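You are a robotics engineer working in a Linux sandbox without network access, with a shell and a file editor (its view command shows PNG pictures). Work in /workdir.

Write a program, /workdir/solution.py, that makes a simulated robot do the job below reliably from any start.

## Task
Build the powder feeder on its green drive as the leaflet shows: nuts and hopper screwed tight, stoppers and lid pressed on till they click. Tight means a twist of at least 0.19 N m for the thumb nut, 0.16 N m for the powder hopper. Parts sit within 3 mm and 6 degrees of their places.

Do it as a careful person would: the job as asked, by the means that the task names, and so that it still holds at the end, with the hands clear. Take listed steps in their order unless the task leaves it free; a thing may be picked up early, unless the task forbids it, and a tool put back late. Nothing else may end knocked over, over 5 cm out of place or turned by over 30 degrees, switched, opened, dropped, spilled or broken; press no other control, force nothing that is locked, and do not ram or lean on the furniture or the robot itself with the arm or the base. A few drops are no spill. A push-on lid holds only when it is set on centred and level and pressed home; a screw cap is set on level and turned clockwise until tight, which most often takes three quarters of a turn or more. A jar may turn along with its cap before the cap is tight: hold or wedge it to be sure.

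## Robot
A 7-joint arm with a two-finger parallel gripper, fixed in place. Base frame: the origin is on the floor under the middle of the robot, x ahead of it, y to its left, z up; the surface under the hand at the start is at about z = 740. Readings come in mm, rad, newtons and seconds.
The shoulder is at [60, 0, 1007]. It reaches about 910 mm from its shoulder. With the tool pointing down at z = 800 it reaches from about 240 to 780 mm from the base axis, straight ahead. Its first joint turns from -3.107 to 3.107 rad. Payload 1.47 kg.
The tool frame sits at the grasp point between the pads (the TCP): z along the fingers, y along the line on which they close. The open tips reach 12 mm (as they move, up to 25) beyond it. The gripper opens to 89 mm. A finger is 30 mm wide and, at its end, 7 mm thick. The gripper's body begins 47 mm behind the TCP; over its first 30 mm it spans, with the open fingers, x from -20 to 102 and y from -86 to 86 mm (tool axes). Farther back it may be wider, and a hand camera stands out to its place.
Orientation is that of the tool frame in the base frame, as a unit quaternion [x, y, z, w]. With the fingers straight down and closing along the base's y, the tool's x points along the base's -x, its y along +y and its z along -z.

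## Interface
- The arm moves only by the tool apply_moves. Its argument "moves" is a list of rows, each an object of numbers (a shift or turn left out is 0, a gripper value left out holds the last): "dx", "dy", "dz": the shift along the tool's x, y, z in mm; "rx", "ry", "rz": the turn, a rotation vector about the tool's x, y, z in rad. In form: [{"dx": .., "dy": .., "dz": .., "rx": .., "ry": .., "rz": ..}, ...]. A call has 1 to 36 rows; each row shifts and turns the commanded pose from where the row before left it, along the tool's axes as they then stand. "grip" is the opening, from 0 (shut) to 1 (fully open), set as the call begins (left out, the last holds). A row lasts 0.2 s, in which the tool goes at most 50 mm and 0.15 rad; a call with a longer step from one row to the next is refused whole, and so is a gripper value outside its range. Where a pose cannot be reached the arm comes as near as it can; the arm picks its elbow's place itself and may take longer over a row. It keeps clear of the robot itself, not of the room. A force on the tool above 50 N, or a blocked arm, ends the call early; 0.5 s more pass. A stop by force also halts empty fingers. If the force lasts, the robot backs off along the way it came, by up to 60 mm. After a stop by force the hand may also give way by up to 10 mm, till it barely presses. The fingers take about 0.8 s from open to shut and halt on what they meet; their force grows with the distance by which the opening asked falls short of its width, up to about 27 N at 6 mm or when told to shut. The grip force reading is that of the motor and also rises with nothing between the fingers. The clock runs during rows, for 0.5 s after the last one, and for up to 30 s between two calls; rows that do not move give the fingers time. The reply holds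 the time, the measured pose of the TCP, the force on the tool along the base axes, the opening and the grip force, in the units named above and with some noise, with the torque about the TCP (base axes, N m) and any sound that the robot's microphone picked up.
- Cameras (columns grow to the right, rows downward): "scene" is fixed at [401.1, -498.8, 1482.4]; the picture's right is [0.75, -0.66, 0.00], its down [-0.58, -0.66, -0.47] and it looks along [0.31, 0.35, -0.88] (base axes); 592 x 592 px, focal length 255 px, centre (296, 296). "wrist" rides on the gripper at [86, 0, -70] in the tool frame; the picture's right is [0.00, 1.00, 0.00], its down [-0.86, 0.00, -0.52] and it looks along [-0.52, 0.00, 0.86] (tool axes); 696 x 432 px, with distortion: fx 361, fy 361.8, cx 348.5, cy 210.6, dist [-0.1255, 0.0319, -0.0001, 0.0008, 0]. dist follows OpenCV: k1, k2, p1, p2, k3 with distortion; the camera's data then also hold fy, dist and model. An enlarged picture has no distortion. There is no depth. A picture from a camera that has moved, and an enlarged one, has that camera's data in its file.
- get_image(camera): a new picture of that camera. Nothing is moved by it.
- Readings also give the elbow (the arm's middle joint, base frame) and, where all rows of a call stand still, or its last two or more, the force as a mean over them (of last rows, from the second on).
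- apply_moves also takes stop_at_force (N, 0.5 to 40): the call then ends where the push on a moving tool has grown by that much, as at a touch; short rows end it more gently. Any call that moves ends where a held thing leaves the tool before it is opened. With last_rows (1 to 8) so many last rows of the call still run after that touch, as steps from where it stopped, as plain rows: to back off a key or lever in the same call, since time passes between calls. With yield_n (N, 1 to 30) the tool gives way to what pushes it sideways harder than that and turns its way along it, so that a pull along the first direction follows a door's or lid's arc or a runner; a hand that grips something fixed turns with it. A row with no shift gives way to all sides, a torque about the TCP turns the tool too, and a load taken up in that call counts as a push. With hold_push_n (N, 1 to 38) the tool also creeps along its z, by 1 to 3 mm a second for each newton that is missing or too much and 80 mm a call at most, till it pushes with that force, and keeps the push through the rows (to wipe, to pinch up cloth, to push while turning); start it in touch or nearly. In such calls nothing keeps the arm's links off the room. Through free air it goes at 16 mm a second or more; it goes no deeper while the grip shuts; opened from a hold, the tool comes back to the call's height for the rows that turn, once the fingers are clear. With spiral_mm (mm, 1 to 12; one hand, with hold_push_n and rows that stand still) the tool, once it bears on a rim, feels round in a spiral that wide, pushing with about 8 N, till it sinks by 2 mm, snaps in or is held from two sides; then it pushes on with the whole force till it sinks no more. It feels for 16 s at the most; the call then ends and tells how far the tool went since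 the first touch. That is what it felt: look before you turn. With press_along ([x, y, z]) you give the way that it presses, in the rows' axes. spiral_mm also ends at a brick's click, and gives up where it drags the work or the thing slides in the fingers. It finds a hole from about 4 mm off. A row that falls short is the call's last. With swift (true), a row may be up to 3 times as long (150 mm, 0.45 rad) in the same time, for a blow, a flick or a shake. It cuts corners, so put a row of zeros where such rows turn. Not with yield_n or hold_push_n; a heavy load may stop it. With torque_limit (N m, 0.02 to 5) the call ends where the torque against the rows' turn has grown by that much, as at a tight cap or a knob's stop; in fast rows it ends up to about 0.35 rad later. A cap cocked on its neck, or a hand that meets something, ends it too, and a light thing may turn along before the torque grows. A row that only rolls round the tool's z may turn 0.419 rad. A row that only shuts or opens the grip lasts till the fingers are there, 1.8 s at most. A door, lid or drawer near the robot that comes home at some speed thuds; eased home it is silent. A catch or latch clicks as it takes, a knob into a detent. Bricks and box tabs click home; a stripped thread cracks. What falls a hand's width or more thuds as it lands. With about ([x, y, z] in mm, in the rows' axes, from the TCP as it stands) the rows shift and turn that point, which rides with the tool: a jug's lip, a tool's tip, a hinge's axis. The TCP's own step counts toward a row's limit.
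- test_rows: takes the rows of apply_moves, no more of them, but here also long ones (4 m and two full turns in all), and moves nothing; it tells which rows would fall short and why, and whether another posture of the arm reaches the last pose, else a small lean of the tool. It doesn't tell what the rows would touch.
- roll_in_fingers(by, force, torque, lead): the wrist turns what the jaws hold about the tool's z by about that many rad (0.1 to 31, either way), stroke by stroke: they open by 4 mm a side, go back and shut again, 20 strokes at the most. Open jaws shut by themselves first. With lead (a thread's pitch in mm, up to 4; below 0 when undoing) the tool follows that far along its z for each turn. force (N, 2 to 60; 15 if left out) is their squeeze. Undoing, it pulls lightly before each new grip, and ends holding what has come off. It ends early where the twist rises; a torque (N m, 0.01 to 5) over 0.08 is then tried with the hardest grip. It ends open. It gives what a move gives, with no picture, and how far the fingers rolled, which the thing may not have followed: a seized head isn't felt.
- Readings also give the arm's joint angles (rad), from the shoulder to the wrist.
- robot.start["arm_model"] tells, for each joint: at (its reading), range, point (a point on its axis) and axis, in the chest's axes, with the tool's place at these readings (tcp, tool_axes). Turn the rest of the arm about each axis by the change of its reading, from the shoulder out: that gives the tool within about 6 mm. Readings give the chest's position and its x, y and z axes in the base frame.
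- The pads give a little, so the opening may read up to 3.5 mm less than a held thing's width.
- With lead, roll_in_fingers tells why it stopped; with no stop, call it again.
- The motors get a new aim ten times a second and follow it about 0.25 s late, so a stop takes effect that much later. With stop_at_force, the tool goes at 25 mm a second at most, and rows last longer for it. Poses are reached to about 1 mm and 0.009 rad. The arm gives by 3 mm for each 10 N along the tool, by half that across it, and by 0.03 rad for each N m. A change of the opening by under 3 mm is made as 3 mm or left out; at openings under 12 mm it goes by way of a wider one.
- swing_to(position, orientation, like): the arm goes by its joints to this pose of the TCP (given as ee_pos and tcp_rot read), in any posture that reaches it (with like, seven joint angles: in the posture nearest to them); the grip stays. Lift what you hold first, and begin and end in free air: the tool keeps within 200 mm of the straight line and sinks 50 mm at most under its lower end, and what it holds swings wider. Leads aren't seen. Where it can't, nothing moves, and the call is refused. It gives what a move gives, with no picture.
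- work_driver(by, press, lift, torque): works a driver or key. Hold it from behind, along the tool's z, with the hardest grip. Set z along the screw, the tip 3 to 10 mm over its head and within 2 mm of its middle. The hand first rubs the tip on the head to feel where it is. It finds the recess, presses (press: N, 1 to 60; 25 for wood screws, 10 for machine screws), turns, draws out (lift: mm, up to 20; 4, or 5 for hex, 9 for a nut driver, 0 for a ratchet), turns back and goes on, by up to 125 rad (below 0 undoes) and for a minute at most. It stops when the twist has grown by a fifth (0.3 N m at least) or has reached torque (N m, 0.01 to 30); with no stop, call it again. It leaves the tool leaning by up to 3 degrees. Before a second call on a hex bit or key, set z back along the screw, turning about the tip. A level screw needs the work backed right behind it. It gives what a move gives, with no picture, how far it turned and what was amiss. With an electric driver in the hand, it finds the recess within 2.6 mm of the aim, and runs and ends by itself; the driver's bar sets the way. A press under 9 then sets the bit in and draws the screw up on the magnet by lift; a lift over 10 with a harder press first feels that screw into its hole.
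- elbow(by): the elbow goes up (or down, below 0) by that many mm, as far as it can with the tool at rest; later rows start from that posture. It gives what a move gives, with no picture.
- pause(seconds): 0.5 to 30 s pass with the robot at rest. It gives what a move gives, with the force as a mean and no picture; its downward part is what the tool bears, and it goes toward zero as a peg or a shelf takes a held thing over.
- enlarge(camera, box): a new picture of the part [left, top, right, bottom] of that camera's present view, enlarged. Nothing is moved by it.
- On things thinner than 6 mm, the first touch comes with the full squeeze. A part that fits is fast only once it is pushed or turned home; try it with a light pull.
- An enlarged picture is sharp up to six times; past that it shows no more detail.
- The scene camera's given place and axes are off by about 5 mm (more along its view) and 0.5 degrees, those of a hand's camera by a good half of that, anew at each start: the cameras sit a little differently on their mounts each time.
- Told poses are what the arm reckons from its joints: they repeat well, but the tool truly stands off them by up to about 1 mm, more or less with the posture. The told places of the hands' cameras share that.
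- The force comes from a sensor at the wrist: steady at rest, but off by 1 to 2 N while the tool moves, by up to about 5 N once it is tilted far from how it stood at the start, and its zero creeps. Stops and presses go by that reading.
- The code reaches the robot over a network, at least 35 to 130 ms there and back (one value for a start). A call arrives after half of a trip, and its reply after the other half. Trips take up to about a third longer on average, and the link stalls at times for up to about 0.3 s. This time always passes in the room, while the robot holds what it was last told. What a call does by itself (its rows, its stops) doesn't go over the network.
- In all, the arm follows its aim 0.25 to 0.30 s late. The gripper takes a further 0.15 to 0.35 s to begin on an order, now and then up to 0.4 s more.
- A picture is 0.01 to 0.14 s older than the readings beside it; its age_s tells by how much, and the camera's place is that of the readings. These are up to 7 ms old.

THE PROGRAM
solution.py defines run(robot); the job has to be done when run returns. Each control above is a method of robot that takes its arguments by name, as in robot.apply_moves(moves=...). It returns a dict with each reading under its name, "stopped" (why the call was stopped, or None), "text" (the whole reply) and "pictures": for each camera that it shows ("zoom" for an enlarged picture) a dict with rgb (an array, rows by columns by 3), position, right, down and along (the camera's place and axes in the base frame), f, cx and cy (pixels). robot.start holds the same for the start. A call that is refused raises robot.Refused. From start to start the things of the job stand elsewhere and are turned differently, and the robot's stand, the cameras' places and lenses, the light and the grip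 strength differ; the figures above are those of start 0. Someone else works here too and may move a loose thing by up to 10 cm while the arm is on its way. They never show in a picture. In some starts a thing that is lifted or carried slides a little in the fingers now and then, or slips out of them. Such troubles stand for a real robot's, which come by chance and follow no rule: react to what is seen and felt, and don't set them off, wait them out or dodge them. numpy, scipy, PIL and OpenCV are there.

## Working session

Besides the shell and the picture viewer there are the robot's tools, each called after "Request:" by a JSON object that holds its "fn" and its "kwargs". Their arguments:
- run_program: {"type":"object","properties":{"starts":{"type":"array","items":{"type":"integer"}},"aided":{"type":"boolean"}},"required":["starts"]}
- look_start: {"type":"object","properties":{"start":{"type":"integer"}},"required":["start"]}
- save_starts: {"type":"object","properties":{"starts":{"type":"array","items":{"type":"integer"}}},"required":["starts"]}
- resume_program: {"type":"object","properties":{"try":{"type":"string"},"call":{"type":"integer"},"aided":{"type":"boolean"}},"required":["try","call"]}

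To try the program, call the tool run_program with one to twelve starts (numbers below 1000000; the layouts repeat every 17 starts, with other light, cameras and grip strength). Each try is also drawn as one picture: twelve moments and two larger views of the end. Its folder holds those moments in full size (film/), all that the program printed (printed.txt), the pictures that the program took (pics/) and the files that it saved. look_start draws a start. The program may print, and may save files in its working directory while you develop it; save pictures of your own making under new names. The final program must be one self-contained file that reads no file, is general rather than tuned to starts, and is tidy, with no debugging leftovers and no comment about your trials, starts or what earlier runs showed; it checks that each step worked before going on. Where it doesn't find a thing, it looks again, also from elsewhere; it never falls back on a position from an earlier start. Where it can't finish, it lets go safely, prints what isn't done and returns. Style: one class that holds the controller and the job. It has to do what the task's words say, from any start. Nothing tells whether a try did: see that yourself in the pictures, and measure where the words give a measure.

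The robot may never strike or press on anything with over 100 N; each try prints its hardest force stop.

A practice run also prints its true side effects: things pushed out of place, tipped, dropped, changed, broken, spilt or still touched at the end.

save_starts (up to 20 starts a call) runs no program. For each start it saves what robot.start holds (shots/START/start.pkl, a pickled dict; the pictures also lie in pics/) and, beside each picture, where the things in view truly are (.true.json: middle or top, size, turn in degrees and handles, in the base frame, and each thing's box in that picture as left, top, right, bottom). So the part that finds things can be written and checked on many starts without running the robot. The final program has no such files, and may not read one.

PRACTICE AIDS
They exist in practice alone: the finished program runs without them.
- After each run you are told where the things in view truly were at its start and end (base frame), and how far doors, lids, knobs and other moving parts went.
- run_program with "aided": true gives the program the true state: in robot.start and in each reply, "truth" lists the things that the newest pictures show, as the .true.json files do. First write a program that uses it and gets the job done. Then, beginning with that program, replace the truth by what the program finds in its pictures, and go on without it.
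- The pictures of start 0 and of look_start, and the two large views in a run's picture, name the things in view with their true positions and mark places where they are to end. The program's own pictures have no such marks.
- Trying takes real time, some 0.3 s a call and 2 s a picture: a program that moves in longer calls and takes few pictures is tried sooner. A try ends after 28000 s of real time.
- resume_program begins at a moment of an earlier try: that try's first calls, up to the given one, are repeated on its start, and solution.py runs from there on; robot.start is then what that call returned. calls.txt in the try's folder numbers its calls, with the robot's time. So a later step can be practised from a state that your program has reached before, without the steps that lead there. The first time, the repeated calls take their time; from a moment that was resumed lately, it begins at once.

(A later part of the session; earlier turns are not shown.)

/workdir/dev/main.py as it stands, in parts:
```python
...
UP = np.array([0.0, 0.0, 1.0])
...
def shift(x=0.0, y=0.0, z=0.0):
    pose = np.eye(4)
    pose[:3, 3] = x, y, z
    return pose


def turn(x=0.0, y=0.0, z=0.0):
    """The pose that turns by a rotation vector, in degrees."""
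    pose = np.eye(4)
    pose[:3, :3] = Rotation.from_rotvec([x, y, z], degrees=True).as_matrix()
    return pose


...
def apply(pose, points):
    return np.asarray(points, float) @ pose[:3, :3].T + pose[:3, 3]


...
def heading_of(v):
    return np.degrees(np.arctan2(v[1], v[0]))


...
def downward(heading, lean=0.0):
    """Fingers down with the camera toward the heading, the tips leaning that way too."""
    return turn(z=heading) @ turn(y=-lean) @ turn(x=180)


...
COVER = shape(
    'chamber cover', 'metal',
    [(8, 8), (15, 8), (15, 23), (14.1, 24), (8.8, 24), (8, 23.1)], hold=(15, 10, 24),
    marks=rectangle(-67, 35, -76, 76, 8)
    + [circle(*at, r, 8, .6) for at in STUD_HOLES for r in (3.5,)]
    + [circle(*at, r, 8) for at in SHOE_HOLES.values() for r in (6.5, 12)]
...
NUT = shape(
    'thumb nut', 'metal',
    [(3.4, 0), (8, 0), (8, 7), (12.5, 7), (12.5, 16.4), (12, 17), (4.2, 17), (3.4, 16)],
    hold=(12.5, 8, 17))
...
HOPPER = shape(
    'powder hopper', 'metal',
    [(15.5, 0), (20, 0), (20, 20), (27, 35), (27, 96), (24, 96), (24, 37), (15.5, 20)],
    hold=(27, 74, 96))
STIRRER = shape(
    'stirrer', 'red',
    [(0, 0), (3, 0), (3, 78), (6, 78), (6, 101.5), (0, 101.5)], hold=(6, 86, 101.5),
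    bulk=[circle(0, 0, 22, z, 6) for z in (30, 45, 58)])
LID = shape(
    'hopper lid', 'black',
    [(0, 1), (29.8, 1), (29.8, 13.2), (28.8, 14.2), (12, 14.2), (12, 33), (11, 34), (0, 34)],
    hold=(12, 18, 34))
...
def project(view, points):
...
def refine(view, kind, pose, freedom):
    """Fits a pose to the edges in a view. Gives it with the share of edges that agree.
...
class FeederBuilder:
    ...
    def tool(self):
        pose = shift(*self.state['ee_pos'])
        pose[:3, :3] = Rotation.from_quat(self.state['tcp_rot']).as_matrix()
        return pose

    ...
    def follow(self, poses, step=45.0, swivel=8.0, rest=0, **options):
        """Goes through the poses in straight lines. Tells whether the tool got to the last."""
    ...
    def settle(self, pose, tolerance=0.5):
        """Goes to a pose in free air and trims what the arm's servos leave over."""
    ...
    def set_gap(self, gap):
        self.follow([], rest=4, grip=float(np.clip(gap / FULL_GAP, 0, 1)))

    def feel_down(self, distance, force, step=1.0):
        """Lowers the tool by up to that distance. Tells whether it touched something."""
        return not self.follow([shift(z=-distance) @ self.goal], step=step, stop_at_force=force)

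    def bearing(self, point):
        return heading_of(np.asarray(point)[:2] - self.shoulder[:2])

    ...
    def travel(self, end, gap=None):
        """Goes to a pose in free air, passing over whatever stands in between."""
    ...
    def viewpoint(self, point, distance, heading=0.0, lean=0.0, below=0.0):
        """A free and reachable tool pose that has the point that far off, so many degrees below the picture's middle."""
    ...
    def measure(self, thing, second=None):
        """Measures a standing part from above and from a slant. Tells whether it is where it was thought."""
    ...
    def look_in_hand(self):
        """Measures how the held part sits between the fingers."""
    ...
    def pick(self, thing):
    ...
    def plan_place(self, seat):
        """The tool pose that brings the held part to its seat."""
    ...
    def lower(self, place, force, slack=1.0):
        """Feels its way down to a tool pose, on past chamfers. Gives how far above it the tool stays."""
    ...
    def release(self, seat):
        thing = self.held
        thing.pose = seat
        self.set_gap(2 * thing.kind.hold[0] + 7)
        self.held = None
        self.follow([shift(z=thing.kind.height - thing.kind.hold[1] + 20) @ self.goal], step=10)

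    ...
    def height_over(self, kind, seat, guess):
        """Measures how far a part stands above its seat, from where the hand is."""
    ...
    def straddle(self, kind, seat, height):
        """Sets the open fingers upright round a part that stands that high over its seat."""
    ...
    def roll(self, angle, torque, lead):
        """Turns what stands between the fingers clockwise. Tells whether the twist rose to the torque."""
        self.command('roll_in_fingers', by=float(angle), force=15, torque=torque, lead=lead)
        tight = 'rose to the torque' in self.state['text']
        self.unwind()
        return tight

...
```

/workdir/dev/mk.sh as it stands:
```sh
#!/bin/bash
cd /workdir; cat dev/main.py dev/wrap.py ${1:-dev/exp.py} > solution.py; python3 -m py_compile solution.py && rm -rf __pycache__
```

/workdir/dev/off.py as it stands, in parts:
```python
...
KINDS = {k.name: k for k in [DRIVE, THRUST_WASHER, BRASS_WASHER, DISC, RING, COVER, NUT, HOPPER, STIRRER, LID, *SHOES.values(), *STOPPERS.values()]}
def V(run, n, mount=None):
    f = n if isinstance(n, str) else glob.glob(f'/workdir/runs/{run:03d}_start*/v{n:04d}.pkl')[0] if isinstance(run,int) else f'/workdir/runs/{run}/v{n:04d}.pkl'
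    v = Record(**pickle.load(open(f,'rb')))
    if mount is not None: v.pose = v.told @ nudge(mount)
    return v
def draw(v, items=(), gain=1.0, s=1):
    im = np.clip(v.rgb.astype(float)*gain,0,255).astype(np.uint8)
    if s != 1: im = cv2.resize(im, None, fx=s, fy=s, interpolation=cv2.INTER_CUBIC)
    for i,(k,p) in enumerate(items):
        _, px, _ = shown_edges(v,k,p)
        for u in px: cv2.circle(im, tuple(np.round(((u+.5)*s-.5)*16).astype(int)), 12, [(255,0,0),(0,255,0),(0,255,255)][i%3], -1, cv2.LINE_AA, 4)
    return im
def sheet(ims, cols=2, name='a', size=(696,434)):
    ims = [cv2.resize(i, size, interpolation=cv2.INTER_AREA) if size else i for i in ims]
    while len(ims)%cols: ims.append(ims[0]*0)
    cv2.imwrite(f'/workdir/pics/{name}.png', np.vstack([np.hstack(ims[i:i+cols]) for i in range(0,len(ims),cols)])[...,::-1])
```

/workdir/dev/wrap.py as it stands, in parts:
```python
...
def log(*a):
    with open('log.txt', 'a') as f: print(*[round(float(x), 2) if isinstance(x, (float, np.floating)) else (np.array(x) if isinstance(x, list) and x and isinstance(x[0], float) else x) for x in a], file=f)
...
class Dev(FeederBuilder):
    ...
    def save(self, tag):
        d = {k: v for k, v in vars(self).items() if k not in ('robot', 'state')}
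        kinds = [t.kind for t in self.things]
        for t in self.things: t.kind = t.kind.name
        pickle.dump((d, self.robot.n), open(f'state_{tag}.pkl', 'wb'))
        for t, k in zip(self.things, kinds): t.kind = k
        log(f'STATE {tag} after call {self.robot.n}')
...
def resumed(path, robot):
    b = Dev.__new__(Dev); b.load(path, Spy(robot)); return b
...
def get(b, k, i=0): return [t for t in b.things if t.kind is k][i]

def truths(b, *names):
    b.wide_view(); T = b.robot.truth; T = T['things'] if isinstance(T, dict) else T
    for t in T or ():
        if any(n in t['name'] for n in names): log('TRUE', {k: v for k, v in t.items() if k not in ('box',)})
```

View /workdir/pics/a.png

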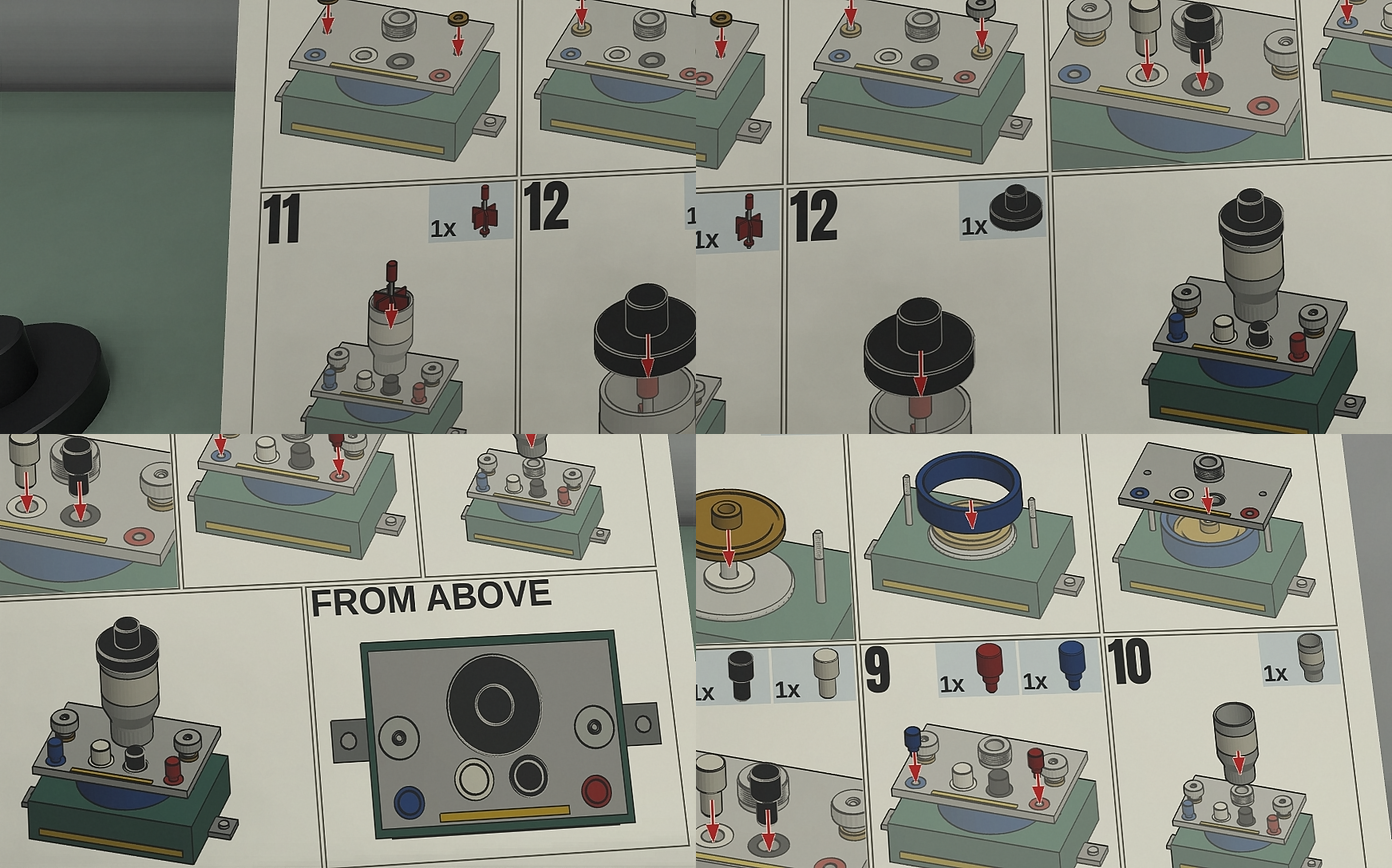

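```bash
cd /workdir && cat > dev/exp.py <<'E'
def run(robot):
    b = resumed('/workdir/runs/018_start0/state_hopper.pkl', robot)
    D = b.drive.pose; C = get(b, COVER).pose
    t = b.held; seat = C @ shift(z=8)
    place = b.plan_place(seat); b.travel(shift(z=45) @ place); b.look_in_hand(); place = b.plan_place(seat)
    b.settle(shift(z=19) @ place)
    h = b.lower(place, 5); log('left', h)
    h = b.height_over(HOPPER, seat, h); b.held = None; t.pose = seat
    for i in range(6):
        tight = b.roll(8, 0.21, 2.0)
        b.straddle(HOPPER, seat, max(h - 2, 0)); h = b.height_over(HOPPER, seat, max(h - 2, 0))
        if tight: break
    t.pose = seat = seat @ shift(z=h)
    b.follow([shift(z=45) @ b.goal], step=15); truths(b, 'hopper'); b.measure(t); b.save('screwed')
    t = get(b, STIRRER)
    if not b.pick(t): return
    s = seat @ shift(z=8); place = b.plan_place(s); b.travel(shift(z=105) @ place); b.look_in_hand(); place = b.plan_place(s)
    b.settle(shift(z=65) @ place); b.look_in_hand()
    h = b.lower(place, 4); log('left', h); b.look_in_hand()
    b.release(s @ shift(z=h)); truths(b, 'stirrer', 'hopper'); b.measure(t); b.save('stirrer')
    t = get(b, LID)
    if not b.pick(t): return
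    s = seat @ shift(z=84); place = b.plan_place(s); b.travel(shift(z=55) @ place); b.look_in_hand(); place = b.plan_place(s)
    b.settle(shift(z=38) @ place); b.look_in_hand()
    h = b.lower(place, 4); log('left', h); b.look_in_hand()
    b.release(s @ shift(z=h)); truths(b, 'stirrer', 'hopper'); b.measure(t); b.save('lid')
    p = shift(*apply(s, (0, 0, 34 + h + 24))) @ downward(b.bearing(s[:3, 3]))
    b.travel(shift(z=15) @ p, 0); b.settle(shift(z=5) @ p)
    for f in (4, 12, 20, 30):
        b.feel_down(22, f)
        if 'heard' in b.state['text']: break
    b.follow([shift(z=40) @ b.goal]); truths(b, 'stirrer', 'hopper'); b.measure(t)
    b.travel(b.viewpoint(D[:3, 3] + 60 * UP, 300, lean=-10), 88); truths(b, 'stirrer', 'hopper'); b.save('end')
E
dev/mk.sh
```

```text
(no output)
```

Request:
{"fn": "resume_program", "kwargs": {"try": "018_start0", "call": 379, "aided": true}}

```text
start 0: the program ran to its end; ended at 1078 s after 93 calls; force stops 0; side effects: none; picture: runs/019_start0/film.png
truly, at the start (base frame, mm): white thrust washer middle [712.0, 85.0, 771.0], turned 90.0 degrees; metering disc middle [776.0, -376.0, 748.0], turned 104.0 degrees; chamber ring middle [716.0, -252.0, 753.0], turned 110.0 degrees; chamber cover middle [575.0, -285.0, 752.0], turned -81.0 degrees; brass washer middle [660.0, 80.0, 771.0], turned 90.0 degrees; spreader shoe middle [608.0, 80.0, 760.0], turned 90.0 degrees; suction shoe middle [608.0, 130.0, 760.0], turned 90.0 degrees; stirrer middle [785.0, 120.0, 795.0], turned 90.0 degrees; thumb nut middle [702.0, 187.0, 770.0], turned 90.0 degrees; thumb nut middle [655.0, 199.0, 770.0], turned 98.0 degrees; gas stopper middle [608.0, 180.0, 768.0], turned 90.0 degrees; outlet stopper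 middle [608.0, 230.0, 768.0], turned 90.0 degrees; powder hopper middle [550.0, -454.0, 788.0], turned -87.0 degrees; hopper lid middle [891.0, 184.0, 757.0], turned 69.0 degrees
truly, at the end (base frame, mm): chamber ring middle [651.0, -80.0, 793.0], turned 101.0 degrees; chamber cover middle [651.0, -80.0, 818.0], turned -90.0 degrees; brass washer middle [650.0, -19.0, 816.0], turned 75.0 degrees; brass washer middle [650.0, -140.0, 816.0], turned 49.0 degrees; spreader shoe middle [625.0, -62.0, 812.0], turned 10.0 degrees; suction shoe middle [624.0, -96.0, 812.0], turned 80.0 degrees; thumb nut middle [650.0, -19.0, 826.0], turned 46.0 degrees; thumb nut middle [650.0, -141.0, 826.0], turned -44.0 degrees; gas stopper middle [614.0, -22.0, 820.0], turned 81.0 degrees; outlet stopper middle [614.0, -138.0, 820.0], turned 61.0 degrees; powder hopper middle [667.0, -80.0, 864.0], turned -38.0 degrees; hopper lid middle [667.0, -80.0, 921.0], turned 50.0 degrees; feeder leaflet middle [963.0, -111.0, 873.0], turned -86.0 degrees
```

```bash
cd /workdir; dev/lg | grep -E '^[^ ]|stopp|heard|roll|reach' | cut -c1-250
```

```text
in hand powder hopper [-1.02 0.55 0.66] [-0.32 -0.24 -0. ] 0.81
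in hand powder hopper [ 0.03 -0. -0. ] [-0. 0. -0.] 0.56
 #386 {23, 'stop_at_force': 5} [666.1 -80.9 914. ] F [0.7 0.2 0.7] Mz 0.03 gap 54.0 stopped in row 20: TOUCH
 #387 {8, 'stop_at_force': 5} [666.1 -80.9 914. ] F [1. 0.4 1. ] Mz 0.03 gap 54.0 stopped in row 6: TOUCH
left 4.71
height powder hopper [0.2 0.05 3.82] [0. 0.03 3.66] 0.8 0.04
 #389 roll_in_fingers {'by': 8.0, 'force': 15, 'torque': 0.21, 'lead': 2.0} [666.5 -81.5 912.9] F [ 0.3 -0.1 0.4] Mz 0.02 gap 68.3 | fingers rolled: 7.994 | strokes: 4
height powder hopper [0.38 0.07 1.92] [0.01 0.06 1.62] 0.81 0.09
 #394 roll_in_fingers {'by': 8.0, 'force': 15, 'torque': 0.21, 'lead': 2.0} [666.5 -80.8 909.8] F [ 0.3 -0.3 0.6] Mz 0.02 gap 67.5 | fingers rolled: 4.328 | strokes: 4 | stopped: the twist at the wrist rose to the torque asked for
height powder hopper [0.48 0.07 0.67] [0.01 0.07 0.29] 0.81 0.1
TRUE {'name': 'powder hopper', 'centre': [667.0, -80.0, 864.0], 'size': [54.0, 54.0, 96.0], 'yaw': -38.0, 'tilt': 0, 'foot_top_z': [816.0, 912.0]}
TRUE {'name': 'hopper lid', 'centre': [891.0, 184.0, 757.0], 'size': [60.0, 60.0, 34.0], 'yaw': 69.0, 'tilt': 0, 'foot_top_z': [740.0, 774.0]}
first powder hopper [666.48 -81.13 814.5 ] 0.6
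second powder hopper [665.96 -80.83 814.25] [666.46 -81.01 814.9 ] -0.13 0.84 0.21
STATE screwed after call 404
first stirrer [784.82 118.92 742.88] 0.76
second stirrer [784.78 119.14 742.77] [784.8 119.03 742.79] 0.0 0.59 0.16
grasp [783.16 118.76 855.9 ] 9.32 12.0
in hand stirrer [-2.03 0.31 2.73] [0.03 0.31 0.01] 0.48
in hand stirrer [-0.22 0.25 -0.05] [ 0. 0. -0.] 0.34
in hand stirrer [-2.14 0.18 1.76] [ 0.1 -0.25 0.02] 0.42
in hand stirrer [0.07 0.25 0.01] [ 0. 0. -0.] 0.3
in hand stirrer [-1.94 0.27 1.2 ] [-0. -0.44 0. ] 0.46
in hand stirrer [0.11 0.23 0.02] [-0. 0. 0.] 0.39
in hand stirrer [-1.77 -0.18 2.33] [0.2 0.23 0.04] 0.48
in hand stirrer [-0.19 0.05 -0.04] [ 0. 0. -0.] 0.33
 #424 {32, 'stop_at_force': 4} [664.7 -80. 942. ] F [ 0.3 -0.1 1.1] Mz 0.04 gap 11.9 stopped in row 25: TOUCH
 #425 {10, 'stop_at_force': 4} [664.8 -80. 942. ] F [ 0.4 -0.1 1. ] Mz 0.04 gap 11.9 stopped in row 5: TOUCH
left 7.01
in hand stirrer [-0.34 0.05 2.18] [-0.11 1.03 -0.02] 0.33
in hand stirrer [ 0.02 -0.09 0. ] [-0. 0. 0.] 0.33
TRUE {'name': 'stirrer', 'centre': [667.0, -80.0, 881.0], 'size': [44.0, 40.0, 102.0], 'yaw': 50.0, 'tilt': 0, 'foot_top_z': [830.0, 932.0]}
TRUE {'name': 'powder hopper', 'centre': [667.0, -80.0, 864.0], 'size': [54.0, 54.0, 96.0], 'yaw': -38.0, 'tilt': 0, 'foot_top_z': [816.0, 912.0]}
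TRUE {'name': 'hopper lid', 'centre': [891.0, 184.0, 757.0], 'size': [60.0, 60.0, 34.0], 'yaw': 69.0, 'tilt': 0, 'foot_top_z': [740.0, 774.0]}
first stirrer [666.49 -81.06 828.52] 1.0
second stirrer [666.85 -81.1 829.04] [666.51 -81.06 828.59] -0.13 0.55 0.05
STATE stirrer after call 433
first hopper lid [890.8 182.48 738.36] 0.9
second hopper lid [890.74 182.39 738.49] [890.76 182.44 738.52] 0.0 0.8 0.07
grasp [884.09 180.97 785.24] 12.38 40.0
in hand hopper lid [-0.06 0.09 0.13] [-0.2 0.01 -0.17] 0.86
in hand hopper lid [ 0.04 -0.04 0.03] [ 0. -0. 0.] 0.85
in hand hopper lid [-0. 0.19 0.17] [-0.28 0.1 -0.24] 0.84
in hand hopper lid [0.07 0.01 0.06] [ 0. -0. -0.] 0.82
in hand hopper lid [0.01 0.22 0.19] [-0.32 0.14 -0.27] 0.91
in hand hopper lid [0.07 0.02 0.06] [ 0. -0. 0.] 0.89
in hand hopper lid [-0.01 0.2 0.19] [-0.32 0.11 -0.27] 0.91
in hand hopper lid [ 0.07 -0. 0.06] [ 0. -0. 0.] 0.89
 #449 {36, 'stop_at_force': 4} [660.9 -80. 955.4] F [-0.3 0.4 -0.1] Mz -0.01 gap 24.0 stopped in row 29: TOUCH
 #450 {14, 'stop_at_force': 4} [660.8 -80.4 950.7] F [-1.6 0.3 0.5] Mz 0.03 gap 24.0 stopped in row 7: TOUCH
 #451 {10, 'stop_at_force': 4} [660.8 -80.3 950.7] F [-1.4 0.4 0.6] Mz 0.0 gap 24.0 stopped in row 2: TOUCH
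left 6.64
in hand hopper lid [-0.1 0.2 0.14] [-0.32 -0.09 -0.27] 0.92
in hand hopper lid [ 0.05 -0. 0.04] [ 0. -0. 0.] 0.9
TRUE {'name': 'powder hopper', 'centre': [667.0, -80.0, 864.0], 'size': [54.0, 54.0, 96.0], 'yaw': -38.0, 'tilt': 0, 'foot_top_z': [816.0, 912.0]}
TRUE {'name': 'hopper lid', 'centre': [667.0, -80.0, 922.0], 'size': [60.0, 60.0, 34.0], 'yaw': 50.0, 'tilt': 0, 'foot_top_z': [905.0, 939.0]}
first hopper lid [666.65 -81.05 903.54] 0.98
second hopper lid [666.58 -80.97 904.16] [666.65 -81.01 904.21] -0.13 0.84 0.09
STATE lid after call 459
 #463 {22, 'stop_at_force': 4} [666. -80.7 962.5] F [-0.3 -0.2 1.6] Mz 0.03 gap 0.0 stopped in row 9: TOUCH
 #464 {22, 'stop_at_force': 12} [665.9 -80.6 961.4] F [-0.6 -0.2 1.7] Mz 0.03 gap 0.0 heard: snap | stopped in row 12: TOUCH
TRUE {'name': 'powder hopper', 'centre': [667.0, -80.0, 864.0], 'size': [54.0, 54.0, 96.0], 'yaw': -38.0, 'tilt': 0, 'foot_top_z': [816.0, 912.0]}
TRUE {'name': 'hopper lid', 'centre': [667.0, -80.0, 921.0], 'size': [60.0, 60.0, 34.0], 'yaw': 50.0, 'tilt': 0, 'foot_top_z': [904.0, 938.0]}
first hopper lid [666.26 -81.36 902.65] 0.99
second hopper lid [666.35 -81.1 902.74] [666.28 -81.23 902.67] -0.13 0.83 0.19
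TRUE {'name': 'powder hopper', 'centre': [667.0, -80.0, 864.0], 'size': [54.0, 54.0, 96.0], 'yaw': -38.0, 'tilt': 0, 'foot_top_z': [816.0, 912.0]}
TRUE {'name': 'hopper lid', 'centre': [667.0, -80.0, 921.0], 'size': [60.0, 60.0, 34.0], 'yaw': 50.0, 'tilt': 0, 'foot_top_z': [904.0, 938.0]}
STATE end after call 472
```

```bash
cd /workdir; cat > dev/exp.py <<'E'
def twist(b, n):
    b.set_gap(0); out = []; h0 = heading_of(b.tool()[:3, 0]); m0 = b.state['moment'][2]
    for i in range(n):
        b.follow([b.goal @ turn(z=1.0)])
        out.append(f"{h0 - heading_of(b.tool()[:3, 0]):.1f}:{b.state['moment'][2] - m0:.2f}" + ('!' + b.state['text'].split('heard')[1][:12] if 'heard' in b.state['text'] else ''))
    log('TW', ' '.join(out), 'grip', b.state['finger_force'])
def run(robot):
    b = resumed('/workdir/runs/018_start0/state_hopper.pkl', robot)
    D = b.drive.pose; C = get(b, COVER).pose; t = b.held
    b.feel_down(35, 4, step=3); b.release(b.tool() @ b.grip)
    A = D @ shift(0, 61, 38)
    b.straddle(NUT, A, 0); b.follow([b.goal @ turn(z=-20)]); truths(b, 'thumb'); twist(b, 40); b.set_gap(34); truths(b, 'thumb'); b.follow([shift(z=40) @ b.goal])
    b.pick(t); seat = C @ shift(z=10)
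    place = b.plan_place(seat); b.travel(shift(z=45) @ place); b.look_in_hand(); place = b.plan_place(seat)
    b.settle(shift(z=17) @ place)
    h = b.lower(place, 5); b.held = None; t.pose = seat
    b.roll(18, 0.05, 2.0); b.straddle(HOPPER, seat, 0); truths(b, 'powder'); twist(b, 50); b.set_gap(70); truths(b, 'powder')
E
dev/mk.sh
```

```text
(no output)
```

Request:
{"fn": "resume_program", "kwargs": {"try": "018_start0", "call": 379, "aided": true}}

```text
start 0: the program ran to its end; ended at 1081 s after 129 calls; force stops 0; side effects: none; picture: runs/020_start0/film.png
truly, at the start (base frame, mm): white thrust washer middle [712.0, 85.0, 771.0], turned 90.0 degrees; metering disc middle [776.0, -376.0, 748.0], turned 104.0 degrees; chamber ring middle [716.0, -252.0, 753.0], turned 110.0 degrees; chamber cover middle [575.0, -285.0, 752.0], turned -81.0 degrees; brass washer middle [660.0, 80.0, 771.0], turned 90.0 degrees; spreader shoe middle [608.0, 80.0, 760.0], turned 90.0 degrees; suction shoe middle [608.0, 130.0, 760.0], turned 90.0 degrees; stirrer middle [785.0, 120.0, 795.0], turned 90.0 degrees; thumb nut middle [702.0, 187.0, 770.0], turned 90.0 degrees; thumb nut middle [655.0, 199.0, 770.0], turned 98.0 degrees; gas stopper middle [608.0, 180.0, 768.0], turned 90.0 degrees; outlet stopper middle [608.0, 230.0, 768.0], turned 90.0 degrees; powder hopper middle [550.0, -454.0, 788.0], turned -87.0 degrees; hopper lid middle [891.0, 184.0, 757.0], turned 69.0 degrees
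truly, at the end (base frame, mm): chamber cover middle [650.0, -80.0, 818.0], turned -90.0 degrees; brass washer middle [650.0, -19.0, 816.0], turned 67.0 degrees; brass washer middle [650.0, -140.0, 816.0], turned 49.0 degrees; spreader shoe middle [625.0, -62.0, 812.0], turned 10.0 degrees; suction shoe middle [624.0, -96.0, 812.0], turned 80.0 degrees; stirrer middle [785.0, 120.0, 795.0], turned 90.0 degrees; thumb nut middle [650.0, -19.0, 826.0], turned 28.0 degrees; thumb nut middle [650.0, -141.0, 826.0], turned -44.0 degrees; gas stopper middle [614.0, -22.0, 820.0], turned 81.0 degrees; outlet stopper middle [613.0, -138.0, 820.0], turned 60.0 degrees; powder hopper middle [666.0, -80.0, 864.0], turned -48.0 degrees; hopper lid middle [891.0, 184.0, 757.0], turned 69.0 degrees; feeder leaflet middle [963.0, -111.0, 873.0], turned -86.0 degrees
```

```bash
cd /workdir; dev/lg | grep -E '^T|heard|roll|reach' | cut -c1-650
```

```text
TRUE {'name': 'thumb nut', 'centre': [650.0, -19.0, 826.0], 'size': [25.0, 25.0, 17.0], 'yaw': 46.0, 'tilt': 0, 'foot_top_z': [818.0, 835.0]}
TRUE {'name': 'thumb nut', 'centre': [650.0, -141.0, 826.0], 'size': [25.0, 25.0, 17.0], 'yaw': -44.0, 'tilt': 0, 'foot_top_z': [818.0, 835.0]}
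TW 0.7:0.16 1.4:0.15 2.7:0.17 3.6:0.17 4.6:0.15 5.5:0.13 6.7:0.16 7.5:0.11 9.0:0.15 9.7:0.11 10.6:0.14 11.9:0.14 12.8:0.11 13.6:0.12 15.0:0.12 15.8:0.09 16.7:0.09 17.9:0.05 18.9:0.04 19.7:0.09 20.8:0.10 21.6:0.11 22.6:0.17 23.7:0.17 24.5:0.15 25.5:0.20 26.5:0.19 27.5:0.18 28.4:0.21 29.5:0.24 30.7:0.20 31.4:0.20 32.7:0.20 33.3:0.21 34.6:0.21 35.3:0.21 36.6:0.18 37.3:0.20 38.7:0.18 39.4:0.27 grip 26.6
TRUE {'name': 'thumb nut', 'centre': [650.0, -19.0, 826.0], 'size': [25.0, 25.0, 17.0], 'yaw': 28.0, 'tilt': 0, 'foot_top_z': [818.0, 835.0]}
TRUE {'name': 'thumb nut', 'centre': [650.0, -141.0, 826.0], 'size': [25.0, 25.0, 17.0], 'yaw': -44.0, 'tilt': 0, 'foot_top_z': [818.0, 835.0]}
 #450 roll_in_fingers {'by': 18.0, 'force': 15, 'torque': 0.05, 'lead': 2.0} [666.8 -80.2 911.1] F [0. 0.2 0.7] Mz 0.03 gap 68.0 | fingers rolled: 11.694 | strokes: 8 | stopped: the twist at the wrist rose to the torque asked for
TRUE {'name': 'powder hopper', 'centre': [667.0, -80.0, 864.0], 'size': [54.0, 54.0, 96.0], 'yaw': -27.0, 'tilt': 0, 'foot_top_z': [816.0, 912.0]}
TW 0.5:0.14 1.5:0.16 2.5:0.16 3.3:0.17 4.6:0.17 5.3:0.20 6.3:0.21 7.5:0.23 8.4:0.24 9.2:0.25 10.5:0.23 11.3:0.27 12.4:0.25 13.1:0.29 14.2:0.29 15.2:0.31 16.2:0.29 17.2:0.31 18.2:0.30 19.2:0.31 20.2:0.30 20.9:0.38 22.1:0.36 23.1:0.32 24.1:0.25 25.2:0.22 26.3:0.22 27.3:0.21 28.2:0.43 28.8:0.56 29.5:0.68 30.5:0.65 31.4:0.70 32.4:0.70 33.6:0.64 34.5:0.61 35.8:0.59 36.9:0.57 37.8:0.54 38.9:0.51 39.9:0.48 41.0:0.46 42.1:0.42 43.0:0.40 44.3:0.37 45.2:0.34 46.2:0.27 47.4:0.23 48.4:0.20 49.2:0.21 grip 25.5
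TRUE {'name': 'powder hopper', 'centre': [666.0, -80.0, 864.0], 'size': [54.0, 54.0, 96.0], 'yaw': -48.0, 'tilt': 0, 'foot_top_z': [816.0, 912.0]}
```

```bash
cd /workdir && dev/lg | grep -nE '^ #' | sed -n '6,20p;48,54p' | cut -c1-150; grep 'real s' runs/020_start0/log.txt; ls -la --time-style=full-iso runs/020_start0 | head
```

```text
6: #385 {3} [650.7 -19.9 852.2] F [ 0.1 -0.1 0.6] Mz 0.02 gap 37.5 
9: #387 {4, 'grip': 0.0} [650.6 -19.6 852.1] F [-0.3 0.6 0.6] Mz 0.03 gap 24.8 
10: #388 {1} [650.6 -19.6 852.1] F [0. 0. 0.3] Mz 0.19 gap 24.8 
11: #389 {1} [650.6 -19.6 852.1] F [ 0. -0.2 0.5] Mz 0.18 gap 24.8 
12: #390 {1} [650.7 -19.6 852.1] F [ 0.1 -0.3 0.7] Mz 0.2 gap 24.8 
13: #391 {1} [650.7 -19.6 852.1] F [ 0.3 -0.5 0.6] Mz 0.2 gap 24.8 
14: #392 {1} [650.8 -19.6 852.1] F [ 0.3 -0.7 0.5] Mz 0.18 gap 24.8 
15: #393 {1} [650.8 -19.6 852.1] F [ 0.6 -0.7 0.5] Mz 0.16 gap 24.8 
16: #394 {1} [650.9 -19.6 852.1] F [ 0.5 -0.6 0.6] Mz 0.19 gap 24.8 
17: #395 {1} [650.9 -19.6 852.1] F [ 0.5 -0.3 0.6] Mz 0.14 gap 24.8 
18: #396 {1} [650.9 -19.7 852.1] F [0.5 0.1 0.4] Mz 0.18 gap 24.8 
19: #397 {1} [650.9 -19.7 852.1] F [0.2 0.2 0.4] Mz 0.14 gap 24.8 
20: #398 {1} [650.8 -19.7 852.1] F [0.1 0.3 0.7] Mz 0.17 gap 24.8 
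21: #399 {1} [650.8 -19.7 852.1] F [0. 0. 0.6] Mz 0.17 gap 24.8 
22: #400 {1} [650.8 -19.7 852.1] F [ 0.2 -0.2 0.6] Mz 0.14 gap 24.8 
51: #428 {4, 'grip': 0.38} [650.7 -20.2 852.1] F [ 0.4 -0.2 0.5] Mz 0.02 gap 33.5 
54: #430 {1} [650.3 -19.8 890.9] F [ 0.3 -0.2 0.6] Mz 0.02 gap 33.5 
55: #431 {14, 'grip': 1.0} [ 510.2 -417.8 916.7] F [-0.2 0.2 0.1] Mz 0.02 gap 88.8 
57: #433 {7} [ 549.3 -454.4 874.4] F [ 0.2 -0.4 0.4] Mz 0.02 gap 88.8 
60: #435 {4, 'grip': 0.79} [ 549.4 -454.5 874.6] F [0.4 0. 0.7] Mz 0.02 gap 69.9 
61: #436 {3} [ 549.3 -454.9 861.8] F [0.2 0. 0.6] Mz 0.02 gap 69.9 
62: #437 {3} [ 549.3 -454.9 861.8] F [0.2 0. 0.6] Mz 0.02 gap 69.9 
  (real s 9.14 )
  (real s 101.1 )
total 8876
drwxr-xr-x  4 agent agent   4096 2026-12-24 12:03:20.139797644 +0000 .
drwxr-xr-x 28 agent agent   4096 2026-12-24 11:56:54.383783545 +0000 ..
-rw-r--r--  1 agent agent  11621 1970-01-01 00:00:00.000000000 +0000 calls.txt
drwxr-xr-x  2 agent agent   4096 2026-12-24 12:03:20.071797642 +0000 film
-rw-r--r--  1 agent agent 788919 1970-01-01 00:00:00.000000000 +0000 film.png
-rw-r--r--  1 agent agent  15831 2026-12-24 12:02:43.830398151 +0000 log.txt
drwxr-xr-x  2 agent agent   4096 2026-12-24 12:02:43.815865012 +0000 pics
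-rw-r--r--  1 agent agent      0 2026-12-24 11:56:54.900063629 +0000 printed.txt
-rw-r--r--  1 agent agent  45171 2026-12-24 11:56:54.390793860 +0000 solution.py
```

```bash
cd /workdir && cat > dev/exp.py <<'E'
def run(robot):
    b = resumed('/workdir/runs/017_start0/state_nuts.pkl', robot)
    D = b.drive.pose; A = D @ shift(0, -61, 38)
    for T in (0.24, 0.28, 0.32, 0.36, 0.42, 0.5, 0.6, 0.8):
        b.straddle(NUT, A, 0); ok = b.roll(4, T, 1.0); truths(b, 'thumb')
    b.follow([shift(z=40) @ b.goal]); truths(b, 'thumb', 'cover')
E
dev/mk.sh
```

```text
(no output)
```

Request:
{"fn": "resume_program", "kwargs": {"try": "017_start0", "call": 256, "aided": true}}

```text
start 0: the program ran to its end; ended at 890 s after 45 calls; force stops 0; side effects: none; picture: runs/021_start0/film.png
truly, at the start (base frame, mm): white thrust washer middle [712.0, 85.0, 771.0], turned 90.0 degrees; metering disc middle [776.0, -376.0, 748.0], turned 104.0 degrees; chamber ring middle [716.0, -252.0, 753.0], turned 110.0 degrees; chamber cover middle [575.0, -285.0, 752.0], turned -81.0 degrees; brass washer middle [660.0, 80.0, 771.0], turned 90.0 degrees; spreader shoe middle [608.0, 80.0, 760.0], turned 90.0 degrees; suction shoe middle [608.0, 130.0, 760.0], turned 90.0 degrees; stirrer middle [785.0, 120.0, 795.0], turned 90.0 degrees; thumb nut middle [702.0, 187.0, 770.0], turned 90.0 degrees; thumb nut middle [655.0, 199.0, 770.0], turned 98.0 degrees; gas stopper middle [608.0, 180.0, 768.0], turned 90.0 degrees; outlet stopper middle [608.0, 230.0, 768.0], turned 90.0 degrees; powder hopper middle [550.0, -454.0, 788.0], turned -87.0 degrees; hopper lid middle [891.0, 184.0, 757.0], turned 69.0 degrees
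truly, at the end (base frame, mm): chamber ring middle [651.0, -80.0, 793.0], turned 101.0 degrees; chamber cover middle [651.0, -80.0, 818.0], turned -90.0 degrees; brass washer middle [650.0, -19.0, 816.0], turned 75.0 degrees; brass washer middle [650.0, -140.0, 816.0], turned 42.0 degrees; spreader shoe middle [608.0, 80.0, 760.0], turned 90.0 degrees; suction shoe middle [608.0, 130.0, 760.0], turned 90.0 degrees; thumb nut middle [650.0, -19.0, 826.0], turned 46.0 degrees; thumb nut middle [650.0, -141.0, 826.0], turned -58.0 degrees; gas stopper middle [608.0, 180.0, 768.0], turned 90.0 degrees; outlet stopper middle [608.0, 230.0, 768.0], turned 90.0 degrees; powder hopper middle [550.0, -454.0, 788.0], turned -87.0 degrees; feeder leaflet middle [963.0, -111.0, 873.0], turned -86.0 degrees; knurled nut middle [664.0, -511.0, 766.0], turned 90.0 degrees; brass bush middle [616.0, -511.0, 764.0], turned 90.0 degrees; locating pin middle [570.0, -511.0, 763.0], turned 90.0 degrees; knurled nut middle [664.0, -557.0, 766.0], turned 90.0 degrees
```

```bash
cd /workdir; dev/lg | grep -E '^T.*(-141|cover)|heard|roll' | sed -e "s/'size.*'yaw/'yaw/" | cut -c1-250
```

```text
 #259 roll_in_fingers {'by': 4.0, 'force': 15, 'torque': 0.24, 'lead': 1.0} [ 649.6 -141.9 849.9] F [ 0.3 -0.2 0.4] Mz 0.01 gap 37.5 | fingers rolled: 0.297 | strokes: 2 | stopped: the twist at the wrist rose to the torque asked for
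TRUE {'name': 'thumb nut', 'centre': [650.0, -141.0, 826.0], 'yaw': -44.0, 'tilt': 0, 'foot_top_z': [818.0, 835.0]}
 #264 roll_in_fingers {'by': 4.0, 'force': 15, 'torque': 0.28, 'lead': 1.0} [ 649.7 -141.9 850.1] F [ 0.4 -0.3 0.5] Mz 0.01 gap 37.5 | fingers rolled: 0.279 | strokes: 2 | stopped: the twist at the wrist rose to the torque asked for
TRUE {'name': 'thumb nut', 'centre': [650.0, -141.0, 826.0], 'yaw': -45.0, 'tilt': 0, 'foot_top_z': [818.0, 835.0]}
 #270 roll_in_fingers {'by': 4.0, 'force': 15, 'torque': 0.32, 'lead': 1.0} [ 650. -142.5 849.4] F [ 0.2 -0.1 0.2] Mz 0.01 gap 37.5 | fingers rolled: 3.997 | strokes: 4
TRUE {'name': 'thumb nut', 'centre': [650.0, -141.0, 826.0], 'yaw': -49.0, 'tilt': 0, 'foot_top_z': [818.0, 835.0]}
 #277 roll_in_fingers {'by': 4.0, 'force': 15, 'torque': 0.36, 'lead': 1.0} [ 649.3 -141.1 850.2] F [ 0.3 -0.2 0.3] Mz 0.01 gap 37.5 | fingers rolled: 3.997 | strokes: 3
TRUE {'name': 'thumb nut', 'centre': [650.0, -141.0, 826.0], 'yaw': -51.0, 'tilt': 0, 'foot_top_z': [818.0, 835.0]}
 #282 roll_in_fingers {'by': 4.0, 'force': 15, 'torque': 0.42, 'lead': 1.0} [ 649.2 -141.4 850.6] F [ 0.2 -0.4 0.5] Mz 0.02 gap 37.5 | fingers rolled: 3.997 | strokes: 3
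TRUE {'name': 'thumb nut', 'centre': [650.0, -141.0, 826.0], 'yaw': -53.0, 'tilt': 0, 'foot_top_z': [818.0, 835.0]}
 #287 roll_in_fingers {'by': 4.0, 'force': 15, 'torque': 0.5, 'lead': 1.0} [ 649.3 -141.7 850.6] F [ 0.3 -0.4 0.5] Mz 0.02 gap 38.1 | fingers rolled: 3.997 | strokes: 3
TRUE {'name': 'thumb nut', 'centre': [650.0, -141.0, 826.0], 'yaw': -55.0, 'tilt': 0, 'foot_top_z': [818.0, 835.0]}
 #292 roll_in_fingers {'by': 4.0, 'force': 15, 'torque': 0.6, 'lead': 1.0} [ 649.6 -141.9 850.5] F [ 0.2 -0.2 0.4] Mz 0.02 gap 36.7 | fingers rolled: 3.997 | strokes: 3
TRUE {'name': 'thumb nut', 'centre': [650.0, -141.0, 826.0], 'yaw': -57.0, 'tilt': 0, 'foot_top_z': [818.0, 835.0]}
 #297 roll_in_fingers {'by': 4.0, 'force': 15, 'torque': 0.8, 'lead': 1.0} [ 649.8 -142.2 849.8] F [ 0.1 -0.3 0.5] Mz 0.02 gap 36.7 | fingers rolled: 3.997 | strokes: 3
TRUE {'name': 'thumb nut', 'centre': [650.0, -141.0, 826.0], 'yaw': -58.0, 'tilt': 0, 'foot_top_z': [818.0, 835.0]}
TRUE {'name': 'chamber cover', 'centre': [651.0, -80.0, 818.0], 'yaw': -90.0, 'tilt': 0, 'foot_top_z': [806.0, 830.0]}
TRUE {'name': 'thumb nut', 'centre': [650.0, -141.0, 826.0], 'yaw': -58.0, 'tilt': 0, 'foot_top_z': [818.0, 835.0]}
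```

```bash
cd /workdir; cat > /tmp/t.py <<'E'
from off import *
import glob
for r in (14,15,17,18,19):
    out=[]
    for f in sorted(glob.glob(f'runs/{r:03d}_start0/v*.pkl')):
        v=V(r,f)
        if v.hint and v.hint[0]!='drive': out.append(f"{int(f[-8:-4])}{'h' if v.held else ''}:{v.hint[0].split()[-1][:4]}")
    print(r,' '.join(out))
def crop(v,k,p,gain):
    im=draw(v,[(k,p)],gain,s=2); px=project(v,apply(p,k.shell))*2; c=(px.min(0)+px.max(0))/2; h=max(np.ptp(px,axis=0))/2+15
    return cv2.getRectSubPix(im,(int(2*h),int(2*h)),tuple(c))
ims=[]
for r,n,g in ((14,32,1.4),(14,124,1.4),(14,170,1.4),(18,293,1.3),(18,316,2),(18,379,1.2),(19,417,2),(19,419,2)):
    try: v=V(r,n)
    except Exception as e: print(r,n,'missing'); continue
    ims.append(crop(v,KINDS[v.hint[0]],v.hint[1],g))
sheet(ims,cols=4,size=(480,480))
E
dev/py /tmp/t.py
```

```text
14 23:wash 25:wash 30h:wash 32h:wash 34h:wash 41:wash 43:wash 45:disc 47:disc 52h:disc 54h:disc 56h:disc 66:disc 68:disc 70:ring 72:ring 77h:ring 79h:ring 81h:ring 90:ring 92:ring 94:cove 96:cove 101h:cove 103h:cove 105h:cove 111:cove 113:cove 115:wash 117:wash 122h:wash 124h:wash 126h:wash 133:wash 135:wash 137:wash 139:wash 144h:wash 146h:wash 148h:wash 157:wash 159:wash 161:nut 163:nut 168h:nut 170h:nut
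15 172h:nut 176h:nut 178h:nut 180h:nut 182h:nut 184h:nut
17 199:nut 202:nut 204:nut 212h:nut 214h:nut 216h:nut 221h:nut 226:nut 231:nut 236:nut 245:nut 253:nut
18 258:shoe 260:shoe 266h:shoe 268h:shoe 270h:shoe 280:shoe 282:shoe 284:shoe 286:shoe 291h:shoe 293h:shoe 295h:shoe 302:shoe 304:shoe 307:stop 309:stop 314h:stop 316h:stop 318h:stop 324h:stop 326h:stop 328h:stop 330h:stop 334:stop 336:stop 338:stop 340:stop 345h:stop 347h:stop 349h:stop 353h:stop 355h:stop 357h:stop 359h:stop 363:stop 365:stop 368:hopp 370:hopp 377h:hopp 379h:hopp
19 381h:hopp 388h:hopp 393:hopp 398:hopp 402:hopp 404:hopp 406:stir 408:stir 416h:stir 418h:stir 420h:stir 422h:stir 426h:stir 431:stir 433:stir 435:lid 437:lid 442h:lid 444h:lid 446h:lid 448h:lid 452h:lid 457:lid 459:lid 468:lid 470:lid
19 417 missing
19 419 missing
```

```bash
cd /workdir && cat >> dev/off.py <<'E'
def crop(v,items,gain=1,s=2):
    k,p=items[0]
    im=draw(v,items,gain,s=s); px=project(v,apply(p,k.shell))*s; c=(px.min(0)+px.max(0))/2; h=max(np.ptp(px,axis=0))/2+15
    return cv2.getRectSubPix(im,(int(2*h),int(2*h)),tuple(c))
E
cat > /tmp/t.py <<'E'
from off import *
ims=[]
for r,n,g in ((14,124,1.4),(14,170,1.4),(18,293,1.3),(18,316,2),(18,379,1.2),(18,370,1.2),(19,418,2),(19,420,2)):
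    v=V(r,n); k=KINDS[v.hint[0]]; p,_=refine(v,k,v.hint[1],(1,1,.01,0,0,0))
    ims.append(crop(v,[(k,p)],g))
sheet(ims,cols=4,size=(480,480))
E
dev/py /tmp/t.py
```

```text
(no output)
```

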